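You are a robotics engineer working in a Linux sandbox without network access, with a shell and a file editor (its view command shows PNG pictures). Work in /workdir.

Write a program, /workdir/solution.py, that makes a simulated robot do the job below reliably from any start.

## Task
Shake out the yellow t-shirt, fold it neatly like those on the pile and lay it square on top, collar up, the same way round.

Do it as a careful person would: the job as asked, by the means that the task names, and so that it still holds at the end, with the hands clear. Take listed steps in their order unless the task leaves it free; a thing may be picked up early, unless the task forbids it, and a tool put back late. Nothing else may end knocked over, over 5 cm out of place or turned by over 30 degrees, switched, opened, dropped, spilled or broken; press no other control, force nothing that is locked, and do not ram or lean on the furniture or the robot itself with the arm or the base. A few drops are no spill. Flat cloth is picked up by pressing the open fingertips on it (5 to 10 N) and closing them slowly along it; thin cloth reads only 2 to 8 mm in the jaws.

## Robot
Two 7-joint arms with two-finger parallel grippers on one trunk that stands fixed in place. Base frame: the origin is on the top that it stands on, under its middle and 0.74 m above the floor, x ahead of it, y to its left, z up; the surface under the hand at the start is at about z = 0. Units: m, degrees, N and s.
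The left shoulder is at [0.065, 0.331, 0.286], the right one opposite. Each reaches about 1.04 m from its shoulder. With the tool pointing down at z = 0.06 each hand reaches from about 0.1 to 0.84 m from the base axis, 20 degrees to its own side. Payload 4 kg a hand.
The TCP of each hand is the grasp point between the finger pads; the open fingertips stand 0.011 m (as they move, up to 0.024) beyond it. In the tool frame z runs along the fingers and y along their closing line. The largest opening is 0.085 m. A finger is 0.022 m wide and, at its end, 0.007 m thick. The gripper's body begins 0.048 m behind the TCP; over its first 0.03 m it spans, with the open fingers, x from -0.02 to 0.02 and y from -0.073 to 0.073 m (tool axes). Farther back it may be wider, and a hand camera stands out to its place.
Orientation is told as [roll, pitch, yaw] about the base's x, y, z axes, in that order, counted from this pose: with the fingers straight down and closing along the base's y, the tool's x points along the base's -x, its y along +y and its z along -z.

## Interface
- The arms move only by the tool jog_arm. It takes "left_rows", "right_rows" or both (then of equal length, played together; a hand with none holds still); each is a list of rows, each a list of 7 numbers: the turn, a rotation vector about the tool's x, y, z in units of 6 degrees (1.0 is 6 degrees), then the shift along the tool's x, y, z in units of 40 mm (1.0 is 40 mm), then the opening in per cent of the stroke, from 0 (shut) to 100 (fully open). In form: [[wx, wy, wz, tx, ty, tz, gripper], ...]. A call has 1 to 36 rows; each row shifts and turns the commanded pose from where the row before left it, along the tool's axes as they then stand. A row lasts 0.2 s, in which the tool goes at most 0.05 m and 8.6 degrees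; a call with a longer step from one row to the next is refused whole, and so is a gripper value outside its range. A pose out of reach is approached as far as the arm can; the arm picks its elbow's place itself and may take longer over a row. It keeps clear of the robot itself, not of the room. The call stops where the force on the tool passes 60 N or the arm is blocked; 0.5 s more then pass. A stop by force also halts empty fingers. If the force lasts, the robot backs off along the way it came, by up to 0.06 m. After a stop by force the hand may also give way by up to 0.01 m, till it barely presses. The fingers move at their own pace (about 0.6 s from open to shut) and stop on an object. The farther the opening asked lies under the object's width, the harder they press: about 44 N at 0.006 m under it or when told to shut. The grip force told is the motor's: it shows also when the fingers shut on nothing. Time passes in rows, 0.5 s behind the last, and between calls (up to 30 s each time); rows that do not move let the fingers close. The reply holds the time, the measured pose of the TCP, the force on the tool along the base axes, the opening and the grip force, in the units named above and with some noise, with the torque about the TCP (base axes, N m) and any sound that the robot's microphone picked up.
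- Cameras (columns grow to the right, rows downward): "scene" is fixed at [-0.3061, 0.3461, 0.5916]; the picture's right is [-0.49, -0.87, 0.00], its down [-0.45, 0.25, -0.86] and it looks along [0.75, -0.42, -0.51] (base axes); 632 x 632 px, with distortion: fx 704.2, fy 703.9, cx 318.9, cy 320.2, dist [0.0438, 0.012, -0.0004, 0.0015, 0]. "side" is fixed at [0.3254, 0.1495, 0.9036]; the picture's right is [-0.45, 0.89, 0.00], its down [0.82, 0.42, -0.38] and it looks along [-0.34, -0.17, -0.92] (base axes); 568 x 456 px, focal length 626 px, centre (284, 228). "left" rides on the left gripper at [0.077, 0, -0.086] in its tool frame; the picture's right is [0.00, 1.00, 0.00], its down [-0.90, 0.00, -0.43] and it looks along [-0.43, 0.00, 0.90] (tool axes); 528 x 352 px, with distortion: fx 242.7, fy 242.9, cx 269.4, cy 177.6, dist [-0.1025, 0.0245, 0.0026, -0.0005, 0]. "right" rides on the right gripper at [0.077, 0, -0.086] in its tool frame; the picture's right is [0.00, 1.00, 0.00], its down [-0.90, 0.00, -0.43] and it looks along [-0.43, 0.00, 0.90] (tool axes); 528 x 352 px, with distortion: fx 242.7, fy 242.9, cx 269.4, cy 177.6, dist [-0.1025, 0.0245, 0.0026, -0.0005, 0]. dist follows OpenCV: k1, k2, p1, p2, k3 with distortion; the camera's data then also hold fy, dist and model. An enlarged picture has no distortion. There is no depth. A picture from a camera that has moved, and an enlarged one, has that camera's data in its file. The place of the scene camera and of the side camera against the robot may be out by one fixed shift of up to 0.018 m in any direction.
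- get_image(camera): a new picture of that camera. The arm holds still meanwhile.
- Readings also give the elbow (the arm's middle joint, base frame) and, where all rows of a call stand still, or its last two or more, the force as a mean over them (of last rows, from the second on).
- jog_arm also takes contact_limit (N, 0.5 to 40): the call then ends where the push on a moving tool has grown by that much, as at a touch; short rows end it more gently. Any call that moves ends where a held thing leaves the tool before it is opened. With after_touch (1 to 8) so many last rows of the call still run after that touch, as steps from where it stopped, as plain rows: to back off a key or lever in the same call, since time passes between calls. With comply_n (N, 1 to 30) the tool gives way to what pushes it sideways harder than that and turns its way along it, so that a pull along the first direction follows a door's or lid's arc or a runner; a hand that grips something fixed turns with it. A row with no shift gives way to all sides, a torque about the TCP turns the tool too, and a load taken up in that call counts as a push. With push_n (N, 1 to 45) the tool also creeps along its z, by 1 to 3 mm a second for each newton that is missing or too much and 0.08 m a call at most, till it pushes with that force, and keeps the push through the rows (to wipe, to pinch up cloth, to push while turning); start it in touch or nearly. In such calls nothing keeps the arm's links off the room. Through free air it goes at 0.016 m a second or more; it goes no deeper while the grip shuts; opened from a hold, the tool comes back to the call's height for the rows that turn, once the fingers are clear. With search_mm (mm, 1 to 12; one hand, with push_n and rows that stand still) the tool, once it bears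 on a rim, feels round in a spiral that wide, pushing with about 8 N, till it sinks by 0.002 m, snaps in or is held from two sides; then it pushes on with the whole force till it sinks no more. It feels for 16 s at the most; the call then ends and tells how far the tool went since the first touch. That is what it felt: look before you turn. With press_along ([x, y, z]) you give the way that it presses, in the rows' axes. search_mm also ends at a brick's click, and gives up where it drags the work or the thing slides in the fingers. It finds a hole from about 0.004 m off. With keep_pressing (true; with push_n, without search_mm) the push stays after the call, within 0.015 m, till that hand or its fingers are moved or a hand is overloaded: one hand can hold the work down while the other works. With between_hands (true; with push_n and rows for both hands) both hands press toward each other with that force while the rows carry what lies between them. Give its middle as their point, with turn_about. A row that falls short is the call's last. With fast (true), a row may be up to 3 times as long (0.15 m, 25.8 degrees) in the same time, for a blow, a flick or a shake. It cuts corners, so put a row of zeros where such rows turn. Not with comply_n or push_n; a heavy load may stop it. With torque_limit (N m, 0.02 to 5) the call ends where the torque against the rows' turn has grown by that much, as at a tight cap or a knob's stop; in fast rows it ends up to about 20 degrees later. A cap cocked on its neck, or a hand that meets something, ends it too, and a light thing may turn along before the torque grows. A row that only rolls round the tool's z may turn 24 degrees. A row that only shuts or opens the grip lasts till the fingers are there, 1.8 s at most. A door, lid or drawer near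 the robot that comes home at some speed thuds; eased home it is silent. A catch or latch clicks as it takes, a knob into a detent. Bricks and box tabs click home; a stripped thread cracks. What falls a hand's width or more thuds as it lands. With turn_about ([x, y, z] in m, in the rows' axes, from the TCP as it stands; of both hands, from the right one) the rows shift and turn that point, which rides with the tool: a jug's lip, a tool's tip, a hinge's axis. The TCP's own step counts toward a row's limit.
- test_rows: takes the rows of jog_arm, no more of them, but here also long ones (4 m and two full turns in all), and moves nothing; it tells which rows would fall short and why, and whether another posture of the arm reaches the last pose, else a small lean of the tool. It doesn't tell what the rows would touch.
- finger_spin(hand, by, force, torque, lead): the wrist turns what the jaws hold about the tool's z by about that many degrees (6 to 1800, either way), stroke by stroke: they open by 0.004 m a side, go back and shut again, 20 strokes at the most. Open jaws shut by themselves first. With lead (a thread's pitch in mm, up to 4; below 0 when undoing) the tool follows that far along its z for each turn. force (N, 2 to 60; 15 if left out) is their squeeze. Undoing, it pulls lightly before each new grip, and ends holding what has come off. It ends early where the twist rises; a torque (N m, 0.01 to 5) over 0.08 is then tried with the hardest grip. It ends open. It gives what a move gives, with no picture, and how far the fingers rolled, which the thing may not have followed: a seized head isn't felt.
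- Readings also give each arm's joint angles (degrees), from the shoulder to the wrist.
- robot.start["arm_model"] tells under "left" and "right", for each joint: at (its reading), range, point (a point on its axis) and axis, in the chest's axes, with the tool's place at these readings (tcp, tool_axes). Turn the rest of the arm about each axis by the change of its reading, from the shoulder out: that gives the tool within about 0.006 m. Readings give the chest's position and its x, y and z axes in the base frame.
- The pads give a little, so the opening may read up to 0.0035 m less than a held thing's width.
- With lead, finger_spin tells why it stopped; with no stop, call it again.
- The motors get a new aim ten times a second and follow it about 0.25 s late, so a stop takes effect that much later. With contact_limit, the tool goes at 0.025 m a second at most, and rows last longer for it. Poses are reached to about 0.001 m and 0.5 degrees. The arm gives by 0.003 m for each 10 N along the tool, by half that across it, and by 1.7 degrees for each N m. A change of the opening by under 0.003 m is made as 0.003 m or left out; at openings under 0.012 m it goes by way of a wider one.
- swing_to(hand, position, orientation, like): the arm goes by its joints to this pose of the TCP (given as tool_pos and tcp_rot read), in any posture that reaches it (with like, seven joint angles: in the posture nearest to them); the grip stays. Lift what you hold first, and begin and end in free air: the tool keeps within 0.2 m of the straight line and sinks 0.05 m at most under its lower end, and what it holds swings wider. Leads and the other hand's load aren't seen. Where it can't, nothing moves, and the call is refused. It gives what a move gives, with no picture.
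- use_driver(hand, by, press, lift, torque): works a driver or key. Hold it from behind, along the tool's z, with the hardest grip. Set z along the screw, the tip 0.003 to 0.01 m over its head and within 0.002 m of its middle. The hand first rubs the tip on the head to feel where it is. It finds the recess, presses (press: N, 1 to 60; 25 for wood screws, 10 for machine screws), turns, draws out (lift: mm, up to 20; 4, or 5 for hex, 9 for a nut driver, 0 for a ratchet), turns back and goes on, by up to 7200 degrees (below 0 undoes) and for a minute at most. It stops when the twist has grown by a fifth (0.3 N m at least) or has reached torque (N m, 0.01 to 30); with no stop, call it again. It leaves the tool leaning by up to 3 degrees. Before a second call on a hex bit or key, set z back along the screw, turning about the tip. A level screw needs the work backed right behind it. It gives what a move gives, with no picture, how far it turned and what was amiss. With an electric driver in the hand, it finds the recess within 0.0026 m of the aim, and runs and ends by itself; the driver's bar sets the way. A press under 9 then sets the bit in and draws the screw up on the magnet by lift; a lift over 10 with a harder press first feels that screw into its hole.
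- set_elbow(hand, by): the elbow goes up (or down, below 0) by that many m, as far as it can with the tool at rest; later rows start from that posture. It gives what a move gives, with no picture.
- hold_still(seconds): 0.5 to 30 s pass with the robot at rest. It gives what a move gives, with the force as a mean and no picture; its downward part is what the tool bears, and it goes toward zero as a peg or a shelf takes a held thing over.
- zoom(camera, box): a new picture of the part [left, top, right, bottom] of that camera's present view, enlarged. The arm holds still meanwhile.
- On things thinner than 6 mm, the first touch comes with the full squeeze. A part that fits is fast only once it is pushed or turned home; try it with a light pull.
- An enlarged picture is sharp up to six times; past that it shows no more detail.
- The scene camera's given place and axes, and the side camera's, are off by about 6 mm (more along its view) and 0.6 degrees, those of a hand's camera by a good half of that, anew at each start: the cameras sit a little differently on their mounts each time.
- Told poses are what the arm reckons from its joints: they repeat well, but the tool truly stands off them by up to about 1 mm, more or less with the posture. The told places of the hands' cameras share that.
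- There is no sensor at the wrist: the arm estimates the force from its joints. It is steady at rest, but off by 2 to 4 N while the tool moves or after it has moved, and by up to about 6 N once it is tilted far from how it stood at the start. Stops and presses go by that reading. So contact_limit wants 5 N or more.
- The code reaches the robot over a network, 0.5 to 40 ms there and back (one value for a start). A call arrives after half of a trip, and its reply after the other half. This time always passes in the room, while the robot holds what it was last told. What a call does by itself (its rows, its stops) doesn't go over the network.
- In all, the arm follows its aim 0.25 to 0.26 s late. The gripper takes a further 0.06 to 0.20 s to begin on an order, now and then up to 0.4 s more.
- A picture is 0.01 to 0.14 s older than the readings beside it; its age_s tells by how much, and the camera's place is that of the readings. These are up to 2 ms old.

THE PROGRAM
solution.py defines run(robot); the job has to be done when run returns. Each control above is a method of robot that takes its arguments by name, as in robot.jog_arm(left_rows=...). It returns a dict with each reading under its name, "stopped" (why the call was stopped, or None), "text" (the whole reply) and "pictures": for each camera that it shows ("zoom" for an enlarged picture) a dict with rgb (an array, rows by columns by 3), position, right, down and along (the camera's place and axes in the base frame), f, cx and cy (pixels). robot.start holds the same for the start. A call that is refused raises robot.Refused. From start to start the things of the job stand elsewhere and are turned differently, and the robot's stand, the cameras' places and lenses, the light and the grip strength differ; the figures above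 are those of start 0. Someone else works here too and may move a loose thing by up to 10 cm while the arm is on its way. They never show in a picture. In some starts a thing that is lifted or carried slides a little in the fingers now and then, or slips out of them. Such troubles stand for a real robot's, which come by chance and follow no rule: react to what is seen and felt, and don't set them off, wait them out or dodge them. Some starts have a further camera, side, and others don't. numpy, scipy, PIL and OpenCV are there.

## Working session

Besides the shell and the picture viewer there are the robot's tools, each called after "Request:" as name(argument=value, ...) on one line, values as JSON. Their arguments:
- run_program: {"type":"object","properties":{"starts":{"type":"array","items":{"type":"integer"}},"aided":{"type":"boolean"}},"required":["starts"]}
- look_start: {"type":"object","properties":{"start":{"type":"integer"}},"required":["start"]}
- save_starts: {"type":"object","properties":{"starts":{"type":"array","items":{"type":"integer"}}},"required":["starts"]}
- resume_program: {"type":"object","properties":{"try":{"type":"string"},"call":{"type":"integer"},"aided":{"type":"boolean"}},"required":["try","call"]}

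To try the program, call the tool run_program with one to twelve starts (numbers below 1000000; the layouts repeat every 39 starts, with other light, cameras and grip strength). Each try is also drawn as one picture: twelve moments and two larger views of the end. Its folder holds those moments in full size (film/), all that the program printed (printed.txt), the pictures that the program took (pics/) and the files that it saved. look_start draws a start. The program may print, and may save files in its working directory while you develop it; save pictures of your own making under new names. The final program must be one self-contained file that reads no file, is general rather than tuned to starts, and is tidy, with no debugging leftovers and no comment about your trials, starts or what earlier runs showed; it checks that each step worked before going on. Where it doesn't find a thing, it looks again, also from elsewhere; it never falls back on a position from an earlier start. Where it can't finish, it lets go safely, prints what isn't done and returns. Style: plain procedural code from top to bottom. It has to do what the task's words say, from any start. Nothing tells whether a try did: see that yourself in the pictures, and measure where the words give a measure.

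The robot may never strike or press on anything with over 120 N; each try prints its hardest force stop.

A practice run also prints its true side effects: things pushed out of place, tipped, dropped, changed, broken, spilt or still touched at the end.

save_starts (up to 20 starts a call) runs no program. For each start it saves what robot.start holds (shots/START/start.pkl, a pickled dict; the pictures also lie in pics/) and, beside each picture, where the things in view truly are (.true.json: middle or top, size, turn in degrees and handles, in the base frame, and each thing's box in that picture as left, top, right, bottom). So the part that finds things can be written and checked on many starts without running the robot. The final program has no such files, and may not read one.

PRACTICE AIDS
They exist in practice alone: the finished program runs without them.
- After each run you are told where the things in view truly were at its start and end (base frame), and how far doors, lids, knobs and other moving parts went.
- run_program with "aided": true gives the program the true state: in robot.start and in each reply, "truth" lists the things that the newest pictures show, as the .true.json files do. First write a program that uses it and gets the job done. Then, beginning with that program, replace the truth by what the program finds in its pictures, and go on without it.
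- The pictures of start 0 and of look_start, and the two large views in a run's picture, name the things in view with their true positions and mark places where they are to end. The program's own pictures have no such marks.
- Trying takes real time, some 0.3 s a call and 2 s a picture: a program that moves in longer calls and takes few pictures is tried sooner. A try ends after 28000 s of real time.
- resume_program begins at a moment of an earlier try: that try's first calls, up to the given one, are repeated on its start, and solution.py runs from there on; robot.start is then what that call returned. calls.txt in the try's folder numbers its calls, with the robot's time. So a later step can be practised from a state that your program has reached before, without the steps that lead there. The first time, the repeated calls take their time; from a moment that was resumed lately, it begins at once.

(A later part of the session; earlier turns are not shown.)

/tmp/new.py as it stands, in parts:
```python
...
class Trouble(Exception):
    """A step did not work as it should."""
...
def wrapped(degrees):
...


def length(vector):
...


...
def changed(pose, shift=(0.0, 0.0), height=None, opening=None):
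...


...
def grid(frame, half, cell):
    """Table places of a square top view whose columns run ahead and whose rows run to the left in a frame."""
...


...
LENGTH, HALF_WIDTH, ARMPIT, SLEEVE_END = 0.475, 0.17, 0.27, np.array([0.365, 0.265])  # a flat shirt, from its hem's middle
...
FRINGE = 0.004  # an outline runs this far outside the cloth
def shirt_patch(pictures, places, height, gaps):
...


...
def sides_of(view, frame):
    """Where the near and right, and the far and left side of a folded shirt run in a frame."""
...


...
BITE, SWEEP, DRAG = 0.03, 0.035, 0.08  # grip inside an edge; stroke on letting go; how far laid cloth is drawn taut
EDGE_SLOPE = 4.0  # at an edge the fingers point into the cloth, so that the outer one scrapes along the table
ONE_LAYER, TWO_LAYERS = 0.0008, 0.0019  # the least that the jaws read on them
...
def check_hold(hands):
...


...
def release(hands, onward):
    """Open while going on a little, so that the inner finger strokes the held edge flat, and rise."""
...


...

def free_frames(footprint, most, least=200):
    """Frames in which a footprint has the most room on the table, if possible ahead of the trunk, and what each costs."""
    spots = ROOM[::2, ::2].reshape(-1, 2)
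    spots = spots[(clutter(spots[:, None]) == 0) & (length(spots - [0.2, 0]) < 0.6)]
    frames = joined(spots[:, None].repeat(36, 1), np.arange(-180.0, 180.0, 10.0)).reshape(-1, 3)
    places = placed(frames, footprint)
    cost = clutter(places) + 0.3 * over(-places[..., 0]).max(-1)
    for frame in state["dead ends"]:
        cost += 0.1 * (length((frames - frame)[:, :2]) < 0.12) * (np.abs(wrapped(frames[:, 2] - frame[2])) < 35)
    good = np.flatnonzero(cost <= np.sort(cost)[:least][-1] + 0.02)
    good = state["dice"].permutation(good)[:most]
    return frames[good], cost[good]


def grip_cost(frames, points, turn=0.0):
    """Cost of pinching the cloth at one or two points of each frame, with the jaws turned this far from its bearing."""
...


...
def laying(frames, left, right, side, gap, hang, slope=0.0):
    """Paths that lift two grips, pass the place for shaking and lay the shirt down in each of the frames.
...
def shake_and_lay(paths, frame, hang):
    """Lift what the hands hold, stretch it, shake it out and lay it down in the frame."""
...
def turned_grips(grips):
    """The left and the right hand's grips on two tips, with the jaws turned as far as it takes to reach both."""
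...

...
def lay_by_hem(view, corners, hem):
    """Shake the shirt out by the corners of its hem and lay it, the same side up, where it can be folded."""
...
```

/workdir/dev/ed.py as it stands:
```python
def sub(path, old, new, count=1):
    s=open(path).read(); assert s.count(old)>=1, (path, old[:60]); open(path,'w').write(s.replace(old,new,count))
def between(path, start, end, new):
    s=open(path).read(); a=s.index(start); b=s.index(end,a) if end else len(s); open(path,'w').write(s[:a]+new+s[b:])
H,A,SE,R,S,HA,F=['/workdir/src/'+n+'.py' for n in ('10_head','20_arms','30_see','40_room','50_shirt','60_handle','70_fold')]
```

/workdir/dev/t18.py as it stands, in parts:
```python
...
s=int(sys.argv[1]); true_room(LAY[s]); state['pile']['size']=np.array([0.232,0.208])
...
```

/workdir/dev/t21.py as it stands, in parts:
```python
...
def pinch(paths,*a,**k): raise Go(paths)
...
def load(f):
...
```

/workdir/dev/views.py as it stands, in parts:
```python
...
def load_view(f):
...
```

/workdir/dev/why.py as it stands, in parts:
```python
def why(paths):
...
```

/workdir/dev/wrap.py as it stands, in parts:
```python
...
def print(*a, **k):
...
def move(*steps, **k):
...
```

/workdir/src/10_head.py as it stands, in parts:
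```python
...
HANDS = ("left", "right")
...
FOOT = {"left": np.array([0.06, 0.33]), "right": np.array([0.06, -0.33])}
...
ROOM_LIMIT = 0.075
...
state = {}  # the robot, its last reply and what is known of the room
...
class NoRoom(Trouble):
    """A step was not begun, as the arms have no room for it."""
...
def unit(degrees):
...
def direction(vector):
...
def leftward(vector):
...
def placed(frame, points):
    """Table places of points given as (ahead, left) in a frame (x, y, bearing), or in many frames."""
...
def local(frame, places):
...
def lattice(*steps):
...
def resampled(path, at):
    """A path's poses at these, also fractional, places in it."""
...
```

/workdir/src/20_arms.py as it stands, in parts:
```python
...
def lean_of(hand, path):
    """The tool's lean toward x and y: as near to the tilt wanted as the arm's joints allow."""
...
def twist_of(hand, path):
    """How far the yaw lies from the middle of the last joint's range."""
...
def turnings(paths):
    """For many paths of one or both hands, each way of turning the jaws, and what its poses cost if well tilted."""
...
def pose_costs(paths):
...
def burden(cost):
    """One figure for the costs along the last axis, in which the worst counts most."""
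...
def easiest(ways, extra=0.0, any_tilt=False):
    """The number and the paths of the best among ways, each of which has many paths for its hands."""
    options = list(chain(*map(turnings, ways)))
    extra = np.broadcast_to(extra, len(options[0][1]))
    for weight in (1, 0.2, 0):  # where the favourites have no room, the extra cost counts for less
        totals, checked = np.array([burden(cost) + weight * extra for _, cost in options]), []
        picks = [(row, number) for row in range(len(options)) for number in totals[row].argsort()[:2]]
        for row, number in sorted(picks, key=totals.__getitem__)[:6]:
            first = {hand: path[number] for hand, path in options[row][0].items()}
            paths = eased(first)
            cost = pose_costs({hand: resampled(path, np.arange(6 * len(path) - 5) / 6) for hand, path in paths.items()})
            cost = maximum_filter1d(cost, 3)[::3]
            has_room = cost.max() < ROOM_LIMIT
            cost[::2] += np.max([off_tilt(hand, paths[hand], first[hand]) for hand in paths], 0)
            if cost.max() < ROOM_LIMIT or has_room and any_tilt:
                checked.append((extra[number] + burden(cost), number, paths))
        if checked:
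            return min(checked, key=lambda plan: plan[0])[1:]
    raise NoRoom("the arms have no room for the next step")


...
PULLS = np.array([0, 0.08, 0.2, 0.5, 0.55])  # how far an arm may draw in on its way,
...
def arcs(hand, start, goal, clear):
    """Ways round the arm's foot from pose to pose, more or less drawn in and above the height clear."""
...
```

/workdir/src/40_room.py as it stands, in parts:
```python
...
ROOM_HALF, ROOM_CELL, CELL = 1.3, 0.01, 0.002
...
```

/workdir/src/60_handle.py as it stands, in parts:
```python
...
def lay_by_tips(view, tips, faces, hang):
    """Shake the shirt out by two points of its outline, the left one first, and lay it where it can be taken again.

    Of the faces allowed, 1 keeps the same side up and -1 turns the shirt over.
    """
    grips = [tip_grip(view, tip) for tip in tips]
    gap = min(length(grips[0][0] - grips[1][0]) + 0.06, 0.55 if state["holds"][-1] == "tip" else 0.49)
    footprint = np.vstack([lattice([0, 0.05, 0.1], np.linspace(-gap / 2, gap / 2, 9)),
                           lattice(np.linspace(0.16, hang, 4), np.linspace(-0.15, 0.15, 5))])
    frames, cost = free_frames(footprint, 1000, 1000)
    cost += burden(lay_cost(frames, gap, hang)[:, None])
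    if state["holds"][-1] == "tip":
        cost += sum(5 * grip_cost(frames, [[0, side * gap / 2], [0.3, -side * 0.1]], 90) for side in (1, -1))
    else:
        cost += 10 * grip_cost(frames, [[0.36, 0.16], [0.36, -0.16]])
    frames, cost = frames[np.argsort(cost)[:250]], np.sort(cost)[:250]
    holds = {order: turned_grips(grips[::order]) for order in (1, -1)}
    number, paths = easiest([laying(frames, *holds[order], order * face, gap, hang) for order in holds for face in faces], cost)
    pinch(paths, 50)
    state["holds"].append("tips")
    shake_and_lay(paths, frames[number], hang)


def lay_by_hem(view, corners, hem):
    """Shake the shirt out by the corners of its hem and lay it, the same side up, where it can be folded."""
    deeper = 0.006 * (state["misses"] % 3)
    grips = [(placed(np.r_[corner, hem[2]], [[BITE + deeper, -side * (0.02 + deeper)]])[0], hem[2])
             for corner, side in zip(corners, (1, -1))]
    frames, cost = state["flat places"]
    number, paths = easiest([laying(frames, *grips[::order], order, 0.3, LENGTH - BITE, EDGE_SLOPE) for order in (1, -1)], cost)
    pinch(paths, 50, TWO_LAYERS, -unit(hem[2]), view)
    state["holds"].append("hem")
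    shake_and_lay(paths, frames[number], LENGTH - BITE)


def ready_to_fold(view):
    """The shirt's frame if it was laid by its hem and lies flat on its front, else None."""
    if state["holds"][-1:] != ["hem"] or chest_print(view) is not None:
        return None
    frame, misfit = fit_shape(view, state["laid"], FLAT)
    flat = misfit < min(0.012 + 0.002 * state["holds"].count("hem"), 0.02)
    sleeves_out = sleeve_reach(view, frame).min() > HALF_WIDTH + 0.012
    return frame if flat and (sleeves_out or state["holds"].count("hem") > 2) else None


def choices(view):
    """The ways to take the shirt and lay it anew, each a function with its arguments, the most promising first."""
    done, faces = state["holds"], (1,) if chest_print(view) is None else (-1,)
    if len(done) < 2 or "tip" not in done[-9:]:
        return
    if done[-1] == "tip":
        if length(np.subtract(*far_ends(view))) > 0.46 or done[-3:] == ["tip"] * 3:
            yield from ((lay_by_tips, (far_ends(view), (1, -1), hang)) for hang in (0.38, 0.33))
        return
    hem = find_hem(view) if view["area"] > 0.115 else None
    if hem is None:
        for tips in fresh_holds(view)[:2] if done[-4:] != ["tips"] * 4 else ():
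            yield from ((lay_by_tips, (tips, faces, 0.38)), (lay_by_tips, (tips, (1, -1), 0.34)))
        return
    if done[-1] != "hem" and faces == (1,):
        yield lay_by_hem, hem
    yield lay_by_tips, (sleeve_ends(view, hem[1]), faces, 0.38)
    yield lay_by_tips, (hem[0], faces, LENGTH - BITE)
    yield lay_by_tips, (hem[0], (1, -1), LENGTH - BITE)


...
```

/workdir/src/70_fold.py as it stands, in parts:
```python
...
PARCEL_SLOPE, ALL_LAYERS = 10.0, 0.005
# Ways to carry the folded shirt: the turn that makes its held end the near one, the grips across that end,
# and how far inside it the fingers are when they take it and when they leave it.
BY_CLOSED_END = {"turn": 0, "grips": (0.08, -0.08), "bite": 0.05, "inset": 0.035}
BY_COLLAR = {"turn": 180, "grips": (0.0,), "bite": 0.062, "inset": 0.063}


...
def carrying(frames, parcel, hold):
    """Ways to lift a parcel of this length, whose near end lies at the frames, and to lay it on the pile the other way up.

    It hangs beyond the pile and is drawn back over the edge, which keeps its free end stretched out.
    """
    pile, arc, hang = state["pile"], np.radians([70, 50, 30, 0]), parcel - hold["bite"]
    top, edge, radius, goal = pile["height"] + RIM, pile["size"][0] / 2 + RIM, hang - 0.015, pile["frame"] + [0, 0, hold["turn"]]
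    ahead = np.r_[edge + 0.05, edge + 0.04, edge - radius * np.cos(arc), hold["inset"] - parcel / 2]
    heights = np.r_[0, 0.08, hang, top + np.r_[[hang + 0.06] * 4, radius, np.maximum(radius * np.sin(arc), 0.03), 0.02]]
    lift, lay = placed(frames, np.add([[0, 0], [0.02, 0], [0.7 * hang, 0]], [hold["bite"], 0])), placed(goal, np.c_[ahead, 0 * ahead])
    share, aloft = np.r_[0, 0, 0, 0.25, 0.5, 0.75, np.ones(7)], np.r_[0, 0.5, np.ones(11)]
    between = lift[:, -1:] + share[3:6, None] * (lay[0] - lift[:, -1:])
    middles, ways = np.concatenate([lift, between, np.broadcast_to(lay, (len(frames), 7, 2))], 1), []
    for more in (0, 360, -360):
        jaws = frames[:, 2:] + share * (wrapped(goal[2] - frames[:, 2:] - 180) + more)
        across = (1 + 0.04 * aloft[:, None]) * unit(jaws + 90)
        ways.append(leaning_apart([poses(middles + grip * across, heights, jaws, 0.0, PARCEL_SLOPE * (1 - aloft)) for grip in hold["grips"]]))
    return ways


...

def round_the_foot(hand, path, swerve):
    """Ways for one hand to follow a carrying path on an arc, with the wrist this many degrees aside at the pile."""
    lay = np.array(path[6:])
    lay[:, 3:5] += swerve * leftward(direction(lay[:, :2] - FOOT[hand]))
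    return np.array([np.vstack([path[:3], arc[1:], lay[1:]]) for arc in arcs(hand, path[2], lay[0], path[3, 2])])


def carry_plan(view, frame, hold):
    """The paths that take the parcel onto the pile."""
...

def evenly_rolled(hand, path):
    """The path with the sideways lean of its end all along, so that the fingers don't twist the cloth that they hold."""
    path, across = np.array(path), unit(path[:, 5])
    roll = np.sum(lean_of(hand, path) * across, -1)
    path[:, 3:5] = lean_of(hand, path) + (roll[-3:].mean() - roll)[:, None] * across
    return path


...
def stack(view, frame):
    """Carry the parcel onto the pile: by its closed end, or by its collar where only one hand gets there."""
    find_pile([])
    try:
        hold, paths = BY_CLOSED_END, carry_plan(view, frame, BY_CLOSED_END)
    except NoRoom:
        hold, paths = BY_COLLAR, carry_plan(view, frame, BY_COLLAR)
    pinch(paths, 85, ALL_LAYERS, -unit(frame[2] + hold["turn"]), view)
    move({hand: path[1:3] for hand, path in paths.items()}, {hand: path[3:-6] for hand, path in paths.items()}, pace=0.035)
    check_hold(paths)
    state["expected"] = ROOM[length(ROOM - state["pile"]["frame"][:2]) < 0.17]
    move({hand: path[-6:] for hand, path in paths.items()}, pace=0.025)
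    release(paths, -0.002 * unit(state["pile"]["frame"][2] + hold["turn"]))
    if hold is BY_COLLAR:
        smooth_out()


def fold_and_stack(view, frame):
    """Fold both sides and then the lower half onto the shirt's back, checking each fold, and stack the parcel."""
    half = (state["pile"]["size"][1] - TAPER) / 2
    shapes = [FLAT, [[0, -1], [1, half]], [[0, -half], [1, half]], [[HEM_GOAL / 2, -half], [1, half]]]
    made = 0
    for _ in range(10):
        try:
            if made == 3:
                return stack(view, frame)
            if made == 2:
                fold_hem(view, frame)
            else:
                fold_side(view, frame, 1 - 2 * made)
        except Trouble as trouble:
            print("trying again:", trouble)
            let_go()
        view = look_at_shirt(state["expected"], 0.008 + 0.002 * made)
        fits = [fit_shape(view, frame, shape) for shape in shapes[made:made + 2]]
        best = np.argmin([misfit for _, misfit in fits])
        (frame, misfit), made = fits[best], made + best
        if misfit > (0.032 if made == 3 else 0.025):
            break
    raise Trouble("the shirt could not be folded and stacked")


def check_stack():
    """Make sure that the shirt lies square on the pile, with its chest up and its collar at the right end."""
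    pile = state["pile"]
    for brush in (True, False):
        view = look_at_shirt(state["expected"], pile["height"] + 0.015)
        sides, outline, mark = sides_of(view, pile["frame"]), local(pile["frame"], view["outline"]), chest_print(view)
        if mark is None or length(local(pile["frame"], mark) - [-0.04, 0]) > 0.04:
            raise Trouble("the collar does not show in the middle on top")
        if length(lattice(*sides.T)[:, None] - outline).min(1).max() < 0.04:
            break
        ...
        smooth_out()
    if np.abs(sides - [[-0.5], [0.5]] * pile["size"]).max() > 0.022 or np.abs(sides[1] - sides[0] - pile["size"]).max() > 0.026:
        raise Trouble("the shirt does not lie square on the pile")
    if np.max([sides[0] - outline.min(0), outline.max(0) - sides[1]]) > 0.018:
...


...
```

```bash
cd /workdir; python3 - <<'E'
exec(open('/workdir/dev/ed.py').read())
between(F,'def round_the_foot','def evenly_rolled','''def round_the_foot(ways, swerves, any_tilt):
    """The best way to carry with one hand, on an arc round its foot and with its wrist one of these angles aside at the pile."""
    options = []
    for ((path,),), hand, swerve in product(ways, HANDS, swerves):
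        lay = np.array(path[6:])
        lay[:, 3:5] += swerve * leftward(direction(lay[:, :2] - FOOT[hand]))
        options.append({hand: np.array([np.vstack([path[:3], arc[1:], lay[1:]]) for arc in arcs(hand, path[2], lay[0], path[3, 2])])})
    return easiest(options, 0.3 * PULLS, any_tilt)[1]


def carry_plan(view, frame):
    """The hold and the paths that take the parcel onto the pile: with both hands, or else with one."""
    def ways(hold):
        turned = frame + [0, 0, hold["turn"]]
        (near, right), (far, left) = sides_of(view, turned)
        return carrying(np.r_[placed(turned, [[near, (left + right) / 2]])[0], turned[2]][None], far - near, hold)

    with suppress(NoRoom):
        return BY_CLOSED_END, easiest(sum(map(share_out, ways(BY_CLOSED_END)), []))[1]
    with suppress(NoRoom):
        return BY_COLLAR, round_the_foot(ways(BY_COLLAR), (0,), False)
    return BY_COLLAR, round_the_foot(ways(BY_COLLAR), (0, -24, 24), True)


''')
sub(F,'''    try:
        hold, paths = BY_CLOSED_END, carry_plan(view, frame, BY_CLOSED_END)
    except NoRoom:
        hold, paths = BY_COLLAR, carry_plan(view, frame, BY_COLLAR)
''','''    hold, paths = carry_plan(view, frame)
    with suppress(NoRoom):
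        paths = easiest([{hand: evenly_rolled(hand, path)[None] for hand, path in paths.items()}])[1]
''')
sub(A,'''    extra = np.broadcast_to(extra, len(options[0][1]))
''','''    extra, tried = np.broadcast_to(extra, len(options[0][1])), set()
''')
sub(A,'''        for row, number in sorted(picks, key=totals.__getitem__)[:6]:
''','''        for row, number in sorted(set(picks) - tried, key=totals.__getitem__)[:6]:
            tried.add((row, number))
''')
E
cat > dev/t23.py <<'E'
# replay the carry plan: python3 dev/t23.py view.pkl x y turn
import sys; sys.argv, args = sys.argv[:1], sys.argv[1:]
exec(open('/workdir/dev/t21.py').read().split("if __name__")[0])
easiest=_e
v=load(args[0]); frame=np.array(args[1:4],float); t=time.time()
try: hold,paths=carry_plan(v,frame)
except NoRoom: print('no room'); sys.exit()
for h,p in paths.items():
    print(h,'%.0f s'%(time.time()-t)); print(np.c_[p[:,:3],lean_of(h,p),p[:,5]][[0,-7,-5,-1]].round(2))
print(pose_costs({h:resampled(p,np.arange(8*len(p)-7)/8) for h,p in paths.items()}).max().round(2))
E
grep -n "def between" -A6 dev/ed.py; python3 dev/t23.py runs/032_start165/view12.pkl 0.501 -0.124 140.4;  python3 dev/t23.py runs/032_start159/view11.pkl 0.214 0.038 56.6; python3 dev/t23.py runs/032_start183/view10.pkl 0.168 -0.011 -2.359; grep -c "def evenly_rolled" src/70_fold.py
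```

```text
3:def between(path, start, end, new):
4-    s=open(path).read(); a=s.index(start); b=s.index(end,a) if end else len(s); open(path,'w').write(s[:a]+new+s[b:])
5-H,A,SE,R,S,HA,F=['/workdir/src/'+n+'.py' for n in ('10_head','20_arms','30_see','40_room','50_shirt','60_handle','70_fold')]
no room
left 8 s
[[  0.43   0.37   0.    -5.5   -8.35 326.6 ]
 [ -0.25  -0.07   0.3   18.98 -14.69  45.  ]
 [ -0.17  -0.14   0.22  27.93 -14.07  45.  ]
 [ -0.09  -0.23   0.08  42.32   8.81  45.  ]]
0.04
left 4 s
[[  0.56  -0.03   0.    -9.99   0.41 267.64]
 [ -0.22   0.12   0.31   1.    -4.     0.  ]
 [ -0.22   0.01   0.22   6.    -9.     0.  ]
 [ -0.22  -0.11   0.08  13.   -11.     0.  ]]
0.01
1
```

```bash
cd /workdir; cat > /tmp/t.py <<'E'
import sys; sys.argv, args = sys.argv[:1], "runs/032_start165/view12.pkl 0.501 -0.124 140.4".split()
exec(open('/workdir/dev/t21.py').read().split("if __name__")[0])
v=load(args[0]); frame=np.array(args[1:4],float)+[0,0,180]
(near, right), (far, left) = sides_of(v, frame)
ways = carrying(np.r_[placed(frame, [[near, (left + right) / 2]])[0], frame[2]][None], far - near, BY_COLLAR)
def easiest(options,extra,any_tilt):
    for i,o in enumerate(options):
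        for w,c in turnings(o):
            b=burden(c)
            if b.min()<12: print(i,list(o),(0,-24,24)[i%3],b.round(1),c[b.argmin()].argmax(),c[b.argmin()].max().round(2))
    return 0,0
round_the_foot(ways,(0,-24,24),True)
E
python3 /tmp/t.py
```

```text
0 ['left'] 0 [16.9  5.7  5.6  9.1 11.9] 22 0.23
0 ['left'] 0 [17.1  4.2  4.1  8.6  9.7] 22 0.18
2 ['left'] 24 [12.7  6.   8.3 11.1 10.4] 18 0.24
2 ['left'] 24 [12.7  5.7  7.7  6.6  8.7] 18 0.24
3 ['right'] 0 [9.8 9.7 6.1 6.1 6.1] 24 0.25
4 ['right'] -24 [11.1  9.1  6.1  6.1  6.2] 24 0.25
5 ['right'] 24 [ 9.1 12.6  6.5  6.3  6.3] 24 0.25
12 ['left'] 0 [18.3 10.6 10.6 10.9 17.4] 22 0.37
14 ['left'] 24 [15.1  7.8  9.6 12.  15.9] 28 0.26
```

```bash
cd /workdir; python3 - <<'E'
exec(open('/workdir/dev/ed.py').read())
between(F,'def round_the_foot','def carry_plan','''def round_the_foot(hand, path, swerve):
    """Ways for one hand to carry on an arc round its foot, with its wrist this many degrees aside at the pile."""
    lay = np.array(path[6:])
    lay[:, 3:5] += swerve * leftward(direction(lay[:, :2] - FOOT[hand]))
    return {hand: np.array([np.vstack([path[:3], arc[1:], lay[1:]]) for arc in arcs(hand, path[2], lay[0], path[3, 2])])}


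''')
sub(F,'''    with suppress(NoRoom):
        return BY_COLLAR, round_the_foot(ways(BY_COLLAR), (0,), False)
    return BY_COLLAR, round_the_foot(ways(BY_COLLAR), (0, -24, 24), True)
''','''    for swerve in (0, -24, 24):
        with suppress(NoRoom):
            options = [round_the_foot(hand, path, swerve) for ((path,),) in ways(BY_COLLAR) for hand in HANDS]
            return BY_COLLAR, easiest(options, 0.3 * PULLS, any_tilt=True)[1]
    raise NoRoom("the arms have no room to carry the folded shirt to the pile")
''')
E
python3 dev/t23.py runs/032_start165/view12.pkl 0.501 -0.124 140.4;  python3 dev/t23.py runs/032_start159/view11.pkl 0.214 0.038 56.6; python3 dev/t23.py runs/032_start183/view10.pkl 0.168 -0.011 -2.359; python3 dev/t20.py runs/03[12]_start* runs/023_start* 2>&1 | cut -c1-150
```

```text
left 8 s
[[  0.2    0.13   0.    11.1    8.74  50.4 ]
 [ -0.28  -0.32   0.3  -26.68  -4.78  45.  ]
 [ -0.21  -0.4    0.21 -22.1  -10.17  45.  ]
 [ -0.12  -0.48   0.08   1.11 -21.36  45.  ]]
0.04
right 5 s
[[  0.43   0.37   0.    -2.75  15.02 -33.4 ]
 [ -0.25  -0.07   0.3    5.66   5.66  45.  ]
 [ -0.17  -0.14   0.22   2.12   2.12  45.  ]
 [ -0.09  -0.23   0.08   6.23  -4.27  45.  ]]
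0.01
left 5 s
[[  0.56  -0.03   0.    -9.99   0.41 267.64]
 [ -0.22   0.12   0.31   1.    -4.     0.  ]
 [ -0.22   0.01   0.22   6.    -9.     0.  ]
 [ -0.22  -0.11   0.08  13.   -11.     0.  ]]
0.01
031_start124/view13.pkl corners [ 9.  4. 11. 17.] off [-4. -7. 17.  3.] out 8 worth 0.82 [-0.01  -0.004]
031_start134/view10.pkl corners [ 9.  7. 19. 10.] off [-14.   4.   3.   7.] out 11 worth 0.81 [-0.033  0.008]
031_start135/view11.pkl corners [15. 14. 14. 17.] off [ -7. -16.   1.  -0.] out 14 worth 0.85 [-0.039  0.001]
031_start140/view10.pkl corners [11. 11. 28. 14.] off [-19. -15.  -3.  -2.] out 14 worth 0.68 [-0.035 -0.013]
031_start153/view10.pkl corners [ 9.  7. 15. 19.] off [-11.   1.   4.  11.] out 11 worth 0.82 [-0.033  0.012]
032_start158/view12.pkl corners [ 8. 12. 11.  8.] off [-9.  1.  1.  3.] out 12 worth 0.90 [-0.031  0.017]
032_start161/view10.pkl corners [12.  6. 13.  8.] off [-11.  -3.   6.  -1.] out 11 worth 0.86 [-0.018  0.012]
032_start164/view10.pkl corners [ 8.  7. 17.  0.] off [-29. -14.  -3. -14.] out 10 worth 0.22 [-0.023 -0.009]
032_start165/view14.pkl corners [ 9. 21. 17. 17.] off [-44.   4. -22. -16.] out 16 worth 0.84 [-0.059 -0.021]
032_start166/view11.pkl corners [ 2.  6. 25. 13.] off [-21.  -4.   5.  -2.] out 10 worth 0.84 [-0.032  0.007]
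032_start175/view10.pkl corners [ 6.  4. 14. 16.] off [-6.  2. 12.  4.] out 4 worth 0.44 [-0.021  0.007]
032_start179/view12.pkl corners [ 3. 11. 36. 16.] off [-10. -21.  -0.  -5.] out 8 worth 0.66 [-0.028 -0.027]
032_start183/view11.pkl corners [ 6. 24.  4. 60.] off [  8.  -6.  -4. -14.] out 20 worth 0.00 False
032_start186/view10.pkl corners [14.  9. 19. 13.] off [-12. -12.  14.  -5.] out 10 worth 0.77 [-0.022 -0.003]
023_start108/view11.pkl corners [ 8.  4. 23. 14.] off [-18. -14.   4.  -8.] out 10 worth 0.75 [-0.038 -0.011]
023_start82/view11.pkl corners [ 8.  9. 14.  6.] off [-11.  -6.   5.   2.] out 12 worth 0.90 [-0.024 -0.003]
023_start85/view10.pkl corners [ 8.  7. 18. 25.] off [-18. -11.  -1.  -5.] out 8 worth 0.83 [-0.038 -0.002]
023_start91/view11.pkl corners [17.  6. 12.  4.] off [ 1. -5.  3.  9.] out 10 worth 0.87 [-0.023  0.004]
023_start94/view10.pkl corners [ 9.  2.  9. 16.] off [-6. -5. 11. -5.] out 10 worth 0.85 [-0.028  0.006]
023_start95/view10.pkl corners [ 6.  0. 15. 11.] off [-12.  -5.  -2.  -8.] out 7 worth 0.80 [-0.044 -0.005]
023_start96/view10.pkl corners [16.  4. 23. 18.] off [-20. -14.  -4.  -2.] out 12 worth 0.83 [-0.05  -0.002]
```

```bash
cd /workdir; cat > dev/t25.py <<'E'
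import sys,glob
args=sys.argv[1:]; sys.argv=sys.argv[:1]
exec(open('/workdir/dev/views.py').read().split('if __name__')[0])
E={}
for r in args:
    for f in sorted(glob.glob(r+'/view*.pkl')):
        d=load_view(f)
        if d['height']<0.04: continue
        t=d['truth']['yellow t-shirt']; p=d['truth']['folded red t-shirt']; c=local(np.r_[p['centre'][:2],p['yaw']+90],np.array(t['corners'])[:,:2]); s=np.sort(c,0)
        true=1000*(np.array([s[:2].mean(0),s[2:].mean(0)])-[[-0.122,-0.1075],[0.122,0.1075]]).ravel()
        state.update(d['room']); fr=d['pile']['frame']; places=grid([*d['middle'],0],0.45,CELL); row=[]
        for dh in (0,0.01,0.02):
            colours,w,o,mask=shirt_patch(d['pictures'],places,d['height']+dh,7)
            view=dict(outline=places[o[:,1],o[:,0]]); off=1000*(sides_of(view,fr)-[[-0.5],[0.5]]*d['pile']['size']).ravel()
            if t['lies_open']>0.28: E.setdefault(dh,[]).append(off-true)
        print(f[5:17],true.round())
for dh,e in E.items(): print(dh,np.mean(e,0).round(1),np.std(e,0).round(1),np.abs(e-np.mean(e,0)).max(0).round())
E
python3 dev/t25.py runs/03[12]_start* runs/023_start*
```

```text
031_start124 [11.  0.  6. -9.]
031_start134 [ 7. 14. -8. -3.]
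031_start135 [  4.  -9. -16. -12.]
031_start140 [-13.   2. -22. -14.]
031_start153 [  2.   9. -18.   2.]
032_start158 [ 7. 10. -3. -9.]
032_start161 [ 7.  7.  1. -7.]
032_start164 [ -2.  -2.   0. -18.]
032_start165 [-29.  27. -40. -17.]
032_start166 [-17.  10.  -9. -12.]
032_start175 [ -2.  11. -14.   7.]
032_start179 [ -5.   3. -16. -14.]
032_start183 [ 34.  -3. -51. -14.]
032_start186 [  4.   2.  -0. -16.]
023_start108 [ -9.  -2. -19. -12.]
023_start82/ [ 9.  3. -4. -4.]
023_start85/ [  3.  -7. -13. -22.]
023_start91/ [ 13.   4. -10.   1.]
023_start94/ [  5.   2.  -6. -16.]
023_start95/ [ -1.  -4. -13. -17.]
023_start96/ [-19.  -3. -22. -15.]
0 [-12.7 -10.3  13.6   9. ] [6.8 4.8 6.8 4.3] [13. 13. 16. 12.]
0.01 [-9.6 -7.7 11.4  7.9] [6.8 4.  6.9 4.7] [13.  9. 16. 13.]
0.02 [-6.6 -4.8  9.9  6.6] [6.8 3.8 6.9 5.3] [12.  9. 15. 14.]
```

```bash
cd /workdir; python3 - <<'E'
exec(open('/workdir/dev/ed.py').read())
between(HA,'def lay_by_hem','def ready_to_fold','''def lay_by_hem(view, corners, hem, square):
    """Shake the shirt out by the corners of its hem and lay it, the same side up, where it can be folded.

    If the jaws need not stand square to the hem, they are turned as it takes, and the shirt has to be laid once more.
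    """
    deeper = 0.006 * (state["misses"] % 3 if square else 1)
    grips = [(placed(np.r_[corner, hem[2]], [[BITE + deeper, -side * (0.02 + deeper)]])[0], hem[2])
             for corner, side in zip(corners, (1, -1))]
    holds = {order: grips[::order] if square else turned_grips(grips[::order]) for order in (1, -1)}
    frames, cost = state["flat places"]
    ways = [laying(frames, *holds[order], order, 0.3, LENGTH - BITE, EDGE_SLOPE * square) for order in holds]
    number, paths = easiest(ways, cost, any_tilt=not square)
    pinch(paths, 50, TWO_LAYERS, -unit(hem[2]), view)
    state["holds"].append("hem" if square else "tips")
    shake_and_lay(paths, frames[number], LENGTH - BITE)


''')
sub(HA,'''        yield lay_by_hem, hem
''','''        yield from ((lay_by_hem, (*hem, square)) for square in (True, False))
''')
sub(HA,'''        cost += 10 * grip_cost(frames, [[0.36, 0.16], [0.36, -0.16]])
''','''        cost += 10 * grip_cost(frames, lattice([BITE if hang == LENGTH - BITE else 0.35], [0.16, -0.16]))
''')
E
python3 dev/t21.py runs/032_start156/view{08,09,10,11}.pkl 2>&1 | cut -c1-200
cat > /tmp/t.py <<'E'
exec(open('/workdir/dev/load.py').read())
for f in sorted(glob.glob('/workdir/runs/03[12]_*/view*.pkl')):
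    d=pickle.load(open(f,'rb')); t=d['truth'].get('yellow t-shirt')
    if d['tag']=='lay_by_tips' and t and t['lies_open']>0.7:
        c=local(d['keep']['laid'],np.array(t['own_corners'])[:2,:2])
        if c[:,0].min()>0.25: print(c[np.argsort(c[:,1])].round(2).ravel(),end=' ')
E
python3 /tmp/t.py
```

```text
032_start156/view08.pkl ['tips', 'tips', 'tips'] far 0.57 area 0.143 {'left': (np.int64(-174), np.int64(6)), 'right': (np.int64(-60), np.int64(150))}
    WHY [0.3  0.   0.   0.01 0.01 0.01 0.01 0.   0.01 0.02 0.02] l@[0.46 0.01] r.pile[0]=0.29 r@[ 0.31 -0.24] [array([0.461, 0.012]), array([ 0.308, -0.243])]
    lay_by_hem no room
    lay_by_hem OK 0.037 2 s
032_start156/view09.pkl ['tips', 'tips', 'tips'] far 0.56 area 0.132 
    WHY [0.16 0.   0.   0.   0.01 0.01 0.   0.   0.07 0.01 0.01] l.post[16]=0.07 l@[ 0.08 -0.1 ] r.pile[0]=0.15 r@[ 0.33 -0.23] [array([ 0.084, -0.098]), array([ 0.325, -0.234])]
    lay_by_hem no room
    lay_by_hem OK 0.072 2 s
032_start156/view10.pkl ['tips', 'tips', 'tips'] far 0.56 area 0.131 
    WHY [0.08 0.   0.   0.   0.01 0.01 0.   0.   0.07 0.01 0.01] l.post[16]=0.07 l@[ 0.1  -0.04] r.pile[19]=0.06 r@[ 0.33 -0.22] [array([ 0.1 , -0.04]), array([ 0.327, -0.223])]
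    lay_by_hem no room
    lay_by_hem OK 0.051 2 s
032_start156/view11.pkl ['tips', 'tips', 'tips'] far 0.57 area 0.135 
    WHY [0.16 0.01 0.   0.   0.01 0.01 0.   0.   0.08 0.01 0.01] l.post[16]=0.07 l@[0.22 0.17] r.post[0]=0.16 r.pile[19]=0.06 r@[ 0.06 -0.09] [array([0.216, 0.173]), array([ 0.064, -0.088])]
    lay_by_hem no room
    WHY [0.01 0.01 0.   0.   0.02 0.01 0.   0.   0.01 0.01 0.01] l@[0.22 0.17] r.wall[8]=0.02 r@[ 0.07 -0.09] [array([0.218, 0.165]), array([ 0.072, -0.086])]
    lay_by_hem no room
    lay_by_tips OK 0.046 7 s
[ 0.38 -0.19  0.38  0.14] [ 0.41 -0.18  0.42  0.17] [ 0.37 -0.18  0.37  0.17] [ 0.4  -0.13  0.38  0.22] [ 0.38 -0.18  0.38  0.16] [ 0.38 -0.15  0.29  0.12] [ 0.37 -0.18  0.38  0.17] [ 0.37 -0.17  0.37  0.17] [ 0.36 -0.19  0.39  0.15] [ 0.38 -0.15  0.39  0.19] [ 0.37 -0.17  0.38  0.16] [ 0.36 -0.17  0.36  0.15] [ 0.37 -0.18  0.37  0.16] [ 0.36 -0.17  0.37  0.16] [ 0.38 -0.18  0.38  0.17] [ 0.37 -0.17  0.39  0.18] [ 0.37 -0.13  0.37  0.2 ] [ 0.36 -0.19  0.39  0.16] [ 0.36 -0.2   0.37  0.15] [ 0.35 -0.19  0.35  0.14] [ 0.37 -0.18  0.38  0.17] [ 0.4  -0.18  0.4   0.16] [ 0.37 -0.18  0.35  0.17] [ 0.35 -0.11  0.34  0.18] [ 0.4  -0.17  0.39  0.16] [ 0.37 -0.15  0.37  0.19] [ 0.38 -0.15  0.39  0.2 ] [ 0.41 -0.09  0.4   0.17] [ 0.35 -0.15  0.36  0.18] [ 0.38 -0.16  0.39  0.18] 
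```

```bash
cd /workdir; python3 - <<'E'
exec(open('/workdir/dev/ed.py').read())
sub(F,'''# and how far inside it the fingers are when they take it and when they leave it.
BY_CLOSED_END = {"turn": 0, "grips": (0.08, -0.08), "bite": 0.05, "inset": 0.035}
BY_COLLAR = {"turn": 180, "grips": (0.0,), "bite": 0.062, "inset": 0.063}
''','''# how far inside it the fingers take it and how wide they open, and how much of the bite stays gathered on leaving it.
BY_CLOSED_END = {"turn": 0, "grips": (0.08, -0.08), "bite": 0.05, "opening": 85, "gathered": 0.015}
BY_COLLAR = {"turn": 180, "grips": (0.0,), "bite": 0.07, "opening": 100, "gathered": 0.002}
''')
sub(F,'''    pile, arc, hang = state["pile"], np.radians([70, 50, 30, 0]), parcel - hold["bite"]
''','''    bite = hold["bite"] + 0.006 * (state["misses"] % 3)
    pile, arc, hang = state["pile"], np.radians([70, 50, 30, 0]), parcel - bite
''')
sub(F,'hold["inset"] - parcel / 2]','bite - hold["gathered"] - parcel / 2]')
sub(F,'[hold["bite"], 0])), placed','[bite, 0])), placed')
between(F,'    pinch(paths, 85, ALL_LAYERS','    check_hold(paths)\n    state["expected"]','''    outward, misses = -unit(frame[2] + hold["turn"]), state["misses"]
    pinch(paths, hold["opening"], ALL_LAYERS, outward, view)
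    move({hand: path[1] for hand, path in paths.items()}, pace=0.02)
    if not all(holds(hand, ALL_LAYERS) for hand in paths):
        state["misses"] = misses + 1
        move({hand: changed(path[0], height=0.015) for hand, path in paths.items()}, pace=0.02)
        release(paths, 0.01 * outward)
        raise Trouble("not all layers are in the fingers")
    move({hand: path[2] for hand, path in paths.items()}, {hand: path[3:-6] for hand, path in paths.items()}, pace=0.035)
''')
sub(F,'pile["height"] + 0.015)\n        sides','pile["height"] + 0.025)\n        sides')
sub(F,'''    if np.abs(sides - [[-0.5], [0.5]] * pile["size"]).max() > 0.022 or np.abs(sides[1] - sides[0] - pile["size"]).max() > 0.026:
''','''    beyond = sides * [[-1], [1]] - pile["size"] / 2 - FRINGE - 0.003  # a top view shows the pile without its rounded rim
    if np.abs(beyond).max() > 0.024 or np.abs(beyond.sum(0)).max() > 0.028:
''')
sub(F,'''    raise Trouble("the shirt could not be folded and stacked")
''','''    frames, cost = state["flat places"]
    cost += 0.5 * resembles(frames, state["laid"])
    raise Trouble("the shirt could not be folded and stacked")
''')
sub(HA,'''        cost += 0.1 * (length((frames - frame)[:, :2]) < 0.12) * (np.abs(wrapped(frames[:, 2] - frame[2])) < 35)
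''','''        cost += 0.1 * resembles(frames, frame)
''')
sub(HA,'''def free_frames(''','''def resembles(frames, frame):
    return (length((frames - frame)[:, :2]) < 0.12) & (np.abs(wrapped(frames[:, 2] - frame[2])) < 35)


def free_frames(''')
E
sed -n '/^def stack/,/^def fold_and/p' src/70_fold.py; grep -n "holds\b" src/60_handle.py | head -30 | cut -c1-140; cat src/*.py dev/wrap.py dev/wrap_why.py > /tmp/new.py; dev/mocks.sh 3 9 27 0
```

```text
def stack(view, frame):
    """Carry the parcel onto the pile: by its closed end, or by its collar where only one hand gets there."""
    find_pile([])
    hold, paths = carry_plan(view, frame)
    with suppress(NoRoom):
        paths = easiest([{hand: evenly_rolled(hand, path)[None] for hand, path in paths.items()}])[1]
    outward, misses = -unit(frame[2] + hold["turn"]), state["misses"]
    pinch(paths, hold["opening"], ALL_LAYERS, outward, view)
    move({hand: path[1] for hand, path in paths.items()}, pace=0.02)
    if not all(holds(hand, ALL_LAYERS) for hand in paths):
        state["misses"] = misses + 1
        move({hand: changed(path[0], height=0.015) for hand, path in paths.items()}, pace=0.02)
        release(paths, 0.01 * outward)
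        raise Trouble("not all layers are in the fingers")
    move({hand: path[2] for hand, path in paths.items()}, {hand: path[3:-6] for hand, path in paths.items()}, pace=0.035)
    check_hold(paths)
    state["expected"] = ROOM[length(ROOM - state["pile"]["frame"][:2]) < 0.17]
    move({hand: path[-6:] for hand, path in paths.items()}, pace=0.025)
    release(paths, -0.002 * unit(state["pile"]["frame"][2] + hold["turn"]))
    if hold is BY_COLLAR:
        smooth_out()


def fold_and_stack(view, frame):
8:def holds(hand, least=ONE_LAYER):
13:    if not all(holds(hand) for hand in hands):
33:    if not all(holds(hand, least) for hand in paths):
63:        aloft = [hand for hand in HANDS if holds(hand) and where(hand)[2] > 0.16][:1]
116:    state["holds"].append("tip")
125:    away = local(state["laid"], outline)[:, 0] if state["holds"] else length(outline - outline.mean(0))
206:    gap = min(length(grips[0][0] - grips[1][0]) + 0.06, 0.55 if state["holds"][-1] == "tip" else 0.49)
211:    if state["holds"][-1] == "tip":
216:    holds = {order: turned_grips(grips[::order]) for order in (1, -1)}
217:    number, paths = easiest([laying(frames, *holds[order], order * face, gap, hang) for order in holds for face in faces], cost)
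219:    state["holds"].append("tips")
231:    holds = {order: grips[::order] if square else turned_grips(grips[::order]) for order in (1, -1)}
233:    ways = [laying(frames, *holds[order], order, 0.3, LENGTH - BITE, EDGE_SLOPE * square) for order in holds]
236:    state["holds"].append("hem" if square else "tips")
242:    if state["holds"][-1:] != ["hem"] or chest_print(view) is not None:
245:    flat = misfit < min(0.012 + 0.002 * state["holds"].count("hem"), 0.02)
247:    return frame if flat and (sleeves_out or state["holds"].count("hem") > 2) else None
252:    done, faces = state["holds"], (1,) if chest_print(view) is None else (-1,)
261:        for tips in fresh_holds(view)[:2] if done[-4:] != ["tips"] * 4 else ():
3 LLTTHssh(c)K. 7 sim time 486 holding 152 real 101
9 LLTTHssh(c)K. 5 sim time 397 holding 126 real 98
27 LLTTHssh(c)K. 1 sim time 405 holding 131 real 97
0 LLTTHsshK. 3 sim time 393 holding 114 real 93
```

```bash
cd /workdir; sed -i 's/    holds = {order:/    pairs = {order:/; s/\*holds\[order\]/*pairs[order]/; s/for order in holds/for order in pairs/' src/60_handle.py; grep -h MOCK /tmp/mock_{3,9,27,0}.txt | cut -c1-170
```

```text
MOCK wall/post 409.9999999999998 left 0.468 0.007 [-0.24 -0.17  0.23]
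MOCK wall/post 413.4999999999998 left 0.286 -0.017 [-0.13 -0.27  0.1 ]
MOCK wall/post 415.5999999999998 left 0.301 -0.027 [-0.12 -0.27  0.22]
MOCK wall/post 432.9999999999998 right 0.088 0.009 [-0.05 -0.12  0.28]
MOCK wall/post 465.39999999999975 left 0.27 -0.0 [-0.17 -0.2   0.14]
MOCK wall/post 469.2999999999997 left 0.185 -0.01 [-0.15 -0.37  0.22]
MOCK wall/post 472.7999999999997 right 0.129 0.012 [ 0.01 -0.16  0.22]
MOCK wall/post 335.69999999999993 left 0.476 0.007 [-0.24 -0.36  0.31]
MOCK wall/post 338.99999999999994 left 0.494 -0.013 [-0.27 -0.38  0.29]
MOCK wall/post 342.49999999999994 left 0.35 -0.013 [-0.12 -0.52  0.09]
MOCK wall/post 344.59999999999997 left 0.354 -0.023 [-0.12 -0.53  0.22]
MOCK wall/post 356.59999999999997 right 0.01 0.284 [ 0.21 -0.59  0.25]
MOCK wall/post 30 left 0.465 0.011 [-0.2   0.07  0.43]
MOCK wall/post 131.40000000000006 right 0.536 0.013 [ 0.03 -0.15  0.06]
MOCK wall/post 259.09999999999997 left 0.007 0.229 [0.15 0.2  0.47]
MOCK wall/post 341.5999999999999 left 0.004 0.286 [ 0.43 -0.08  0.04]
```

```bash
cd /workdir; grep -n "wall/post" -B8 dev/mock.py | cut -c1-260; grep -E "plan carry|release|plan stroke|pinched" /tmp/mock_start3/log.txt | tail -7 | cut -c1-250
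```

```text
43-                assert np.linalg.norm(w[:3])*6<=8.6*k and np.linalg.norm(w[3:6])*0.04<=0.05*k and 0<=w[6]<=100,w
44-                p=p+R@w[3:6]*0.04; R=R@Rot.from_rotvec(w[:3]*6,degrees=True).as_matrix(); q=s.q[h].copy(); q[[2,4]]*=0.85
45-                s.q[h],e=kin.ik(s.M[h],q,p,R); s.g[h]=w[6]*0.00085; s.c[h]=(p,R)
46-                if e>0.004 and h not in said: print('MOCK short',s.t,h,p.round(2),s.q[h].round()); said.add(h)
47-            G=s.G; A={}
48-            for h in s.M:
49-                p,R,pts,_=kin.fk(s.M[h],s.q[h]); A[h]=np.vstack([np.linspace(pts[1],pts[3],5),np.linspace(pts[3],pts[5],4),np.linspace(pts[5],p-0.08*R[:,2],4),p+R@[0.07,0,-0.086],p+R@[0.06,0,-0.17]])
50-                wall=0.40-G['local'](s.P,A[h][3:,:2])[:,0].max()-0.045; post=G['gap_to_line'](A[h],np.array([-0.005,0,0.1]),np.array([-0.128,0,0.64])).min()-0.065
51:                if min(wall,post)<0.015 and 'w' not in said: print('MOCK wall/post',s.t,h,round(wall,3),round(post,3),p.round(2)); said.add('w')
  310   82 #124 release l[  0.5     0.25    0.014 228.01 ] F0 w7.0/0 e0.01 r[   0.249    0.035    0.014 -131.997] F0 w7.0/0 e0.01
  327   85 #133 pinched l[  0.352   0.387  -0.    227.462] F0 w7.0/0 e0.02 r[   0.111    0.164   -0.    -132.537] F0 w7.0/0 e0.00
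  329   85 #134 release l[  0.415   0.33    0.014 227.465] F0 w7.0/0 e0.00 r[   0.201    0.081    0.014 -132.536] F0 w7.0/0 e0.01
  340   87 #140 pinched l[  0.388   0.335   0.001 139.062] F0 w7.0/0 e0.03 r[   0.506    0.232    0.    -220.937] F0 w7.0/0 e0.01
  344   88 #141 release l[  0.149   0.059   0.022 139.061] F0 w7.0/0 e0.00 r[   0.267   -0.043    0.022 -220.939] F0 w7.0/0 e0.03
  394   97 #159 pinched l[  0.21    0.013   0.002 139.064] F0 w7.0/0 e0.00
  414   97 #165 release l[-0.122 -0.268  0.073 45.001] F0 w7.0/0 e0.00
```

```bash
cd /workdir; cat > dev/t24.py <<'E'
# per-hand costs of the one-handed carry
import sys; sys.argv, args = sys.argv[:1], sys.argv[1:]
exec(open('/workdir/dev/t21.py').read().split("if __name__")[0])
easiest=_e; ROOM_LIMIT=9
v=load(args[0]); frame=np.array(args[1:4],float)+[0,0,180]; print(state['azimuths'])
(near, right), (far, left) = sides_of(v, frame)
ways = carrying(np.r_[placed(frame, [[near, (left + right) / 2]])[0], frame[2]][None], far - near, BY_COLLAR)
for hand,swerve in product(args[4].split(','),eval(args[5])):
    n,paths = easiest([round_the_foot(hand,path,swerve) for ((path,),) in ways], 0.3 * PULLS)
    p=paths[hand]; fine={hand:resampled(p,np.arange(4*len(p)-3)/4)}
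    print(hand,swerve,n,why(fine),pose_costs({hand:p}).round(2)); print(np.c_[p[:,:3],lean_of(hand,p),twist_of(hand,p)][[0,-7,-5,-1]].round(2))
E
grep -E "VIEW|fit " /tmp/mock_start3/log.txt | tail -4 | cut -c1-120
```

```text
  358   89 #146 VIEW 9 fold_hem 1 area 0.048 ([[0.251, 0.087], [0.251, 0.087], [0.251, 0.087], [0.251, 0.087]], [np.floa
  358   89 #146 fit [[0.0, -0.099], [1.0, 0.099]] [   0.383    0.235 -127.997] 0.120
  358   89 #146 fit [[0.215, -0.099], [1.0, 0.099]] [   0.465    0.307 -130.937] 0.025
  486  101 #186 VIEW 10 stack 1 area 0.049 ([[0.251, 0.087], [0.251, 0.087], [0.251, 0.087], [0.251, 0.087]], [np.float6
```

```bash
cd /workdir; python3 dev/t24.py /tmp/mock_start3/view09.pkl 0.465 0.307 -130.937 left,right "(0,)"
```

```text
{'left': (np.int64(-168), np.int64(78)), 'right': (np.int64(24), np.int64(174))}
left 0 4 l@[0.21 0.01] [0.01 0.   0.   0.   0.   0.   0.   0.   0.   0.   0.   0.   0.   0.   0.   0.   0.   0.   0.   0.01 0.01 0.   0.   0.   0.01 0.01 0.   0.   0.  ]
[[  0.21   0.01   0.     6.55   7.55  23.74]
 [ -0.28  -0.11   0.29  18.38  -7.07  -7.51]
 [ -0.2   -0.18   0.2   18.09   7.92 -17.77]
 [ -0.12  -0.27   0.07   9.75  12.71 -28.27]]
right 0 3 r@[0.21 0.01] [0.01 0.   0.   0.   0.   0.   0.01 0.01 0.01 0.01 0.01 0.01 0.01 0.01 0.01 0.01 0.01 0.01 0.01 0.01 0.01 0.01 0.   0.   0.   0.   0.   0.   0.  ]
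[[   0.21    0.01    0.      6.55    7.55   72.72]
 [  -0.28   -0.11    0.29    0.      0.   -102.01]
 [  -0.2    -0.18    0.2     0.      0.   -106.11]
 [  -0.12   -0.27    0.07    5.43   -1.85 -116.17]]
```

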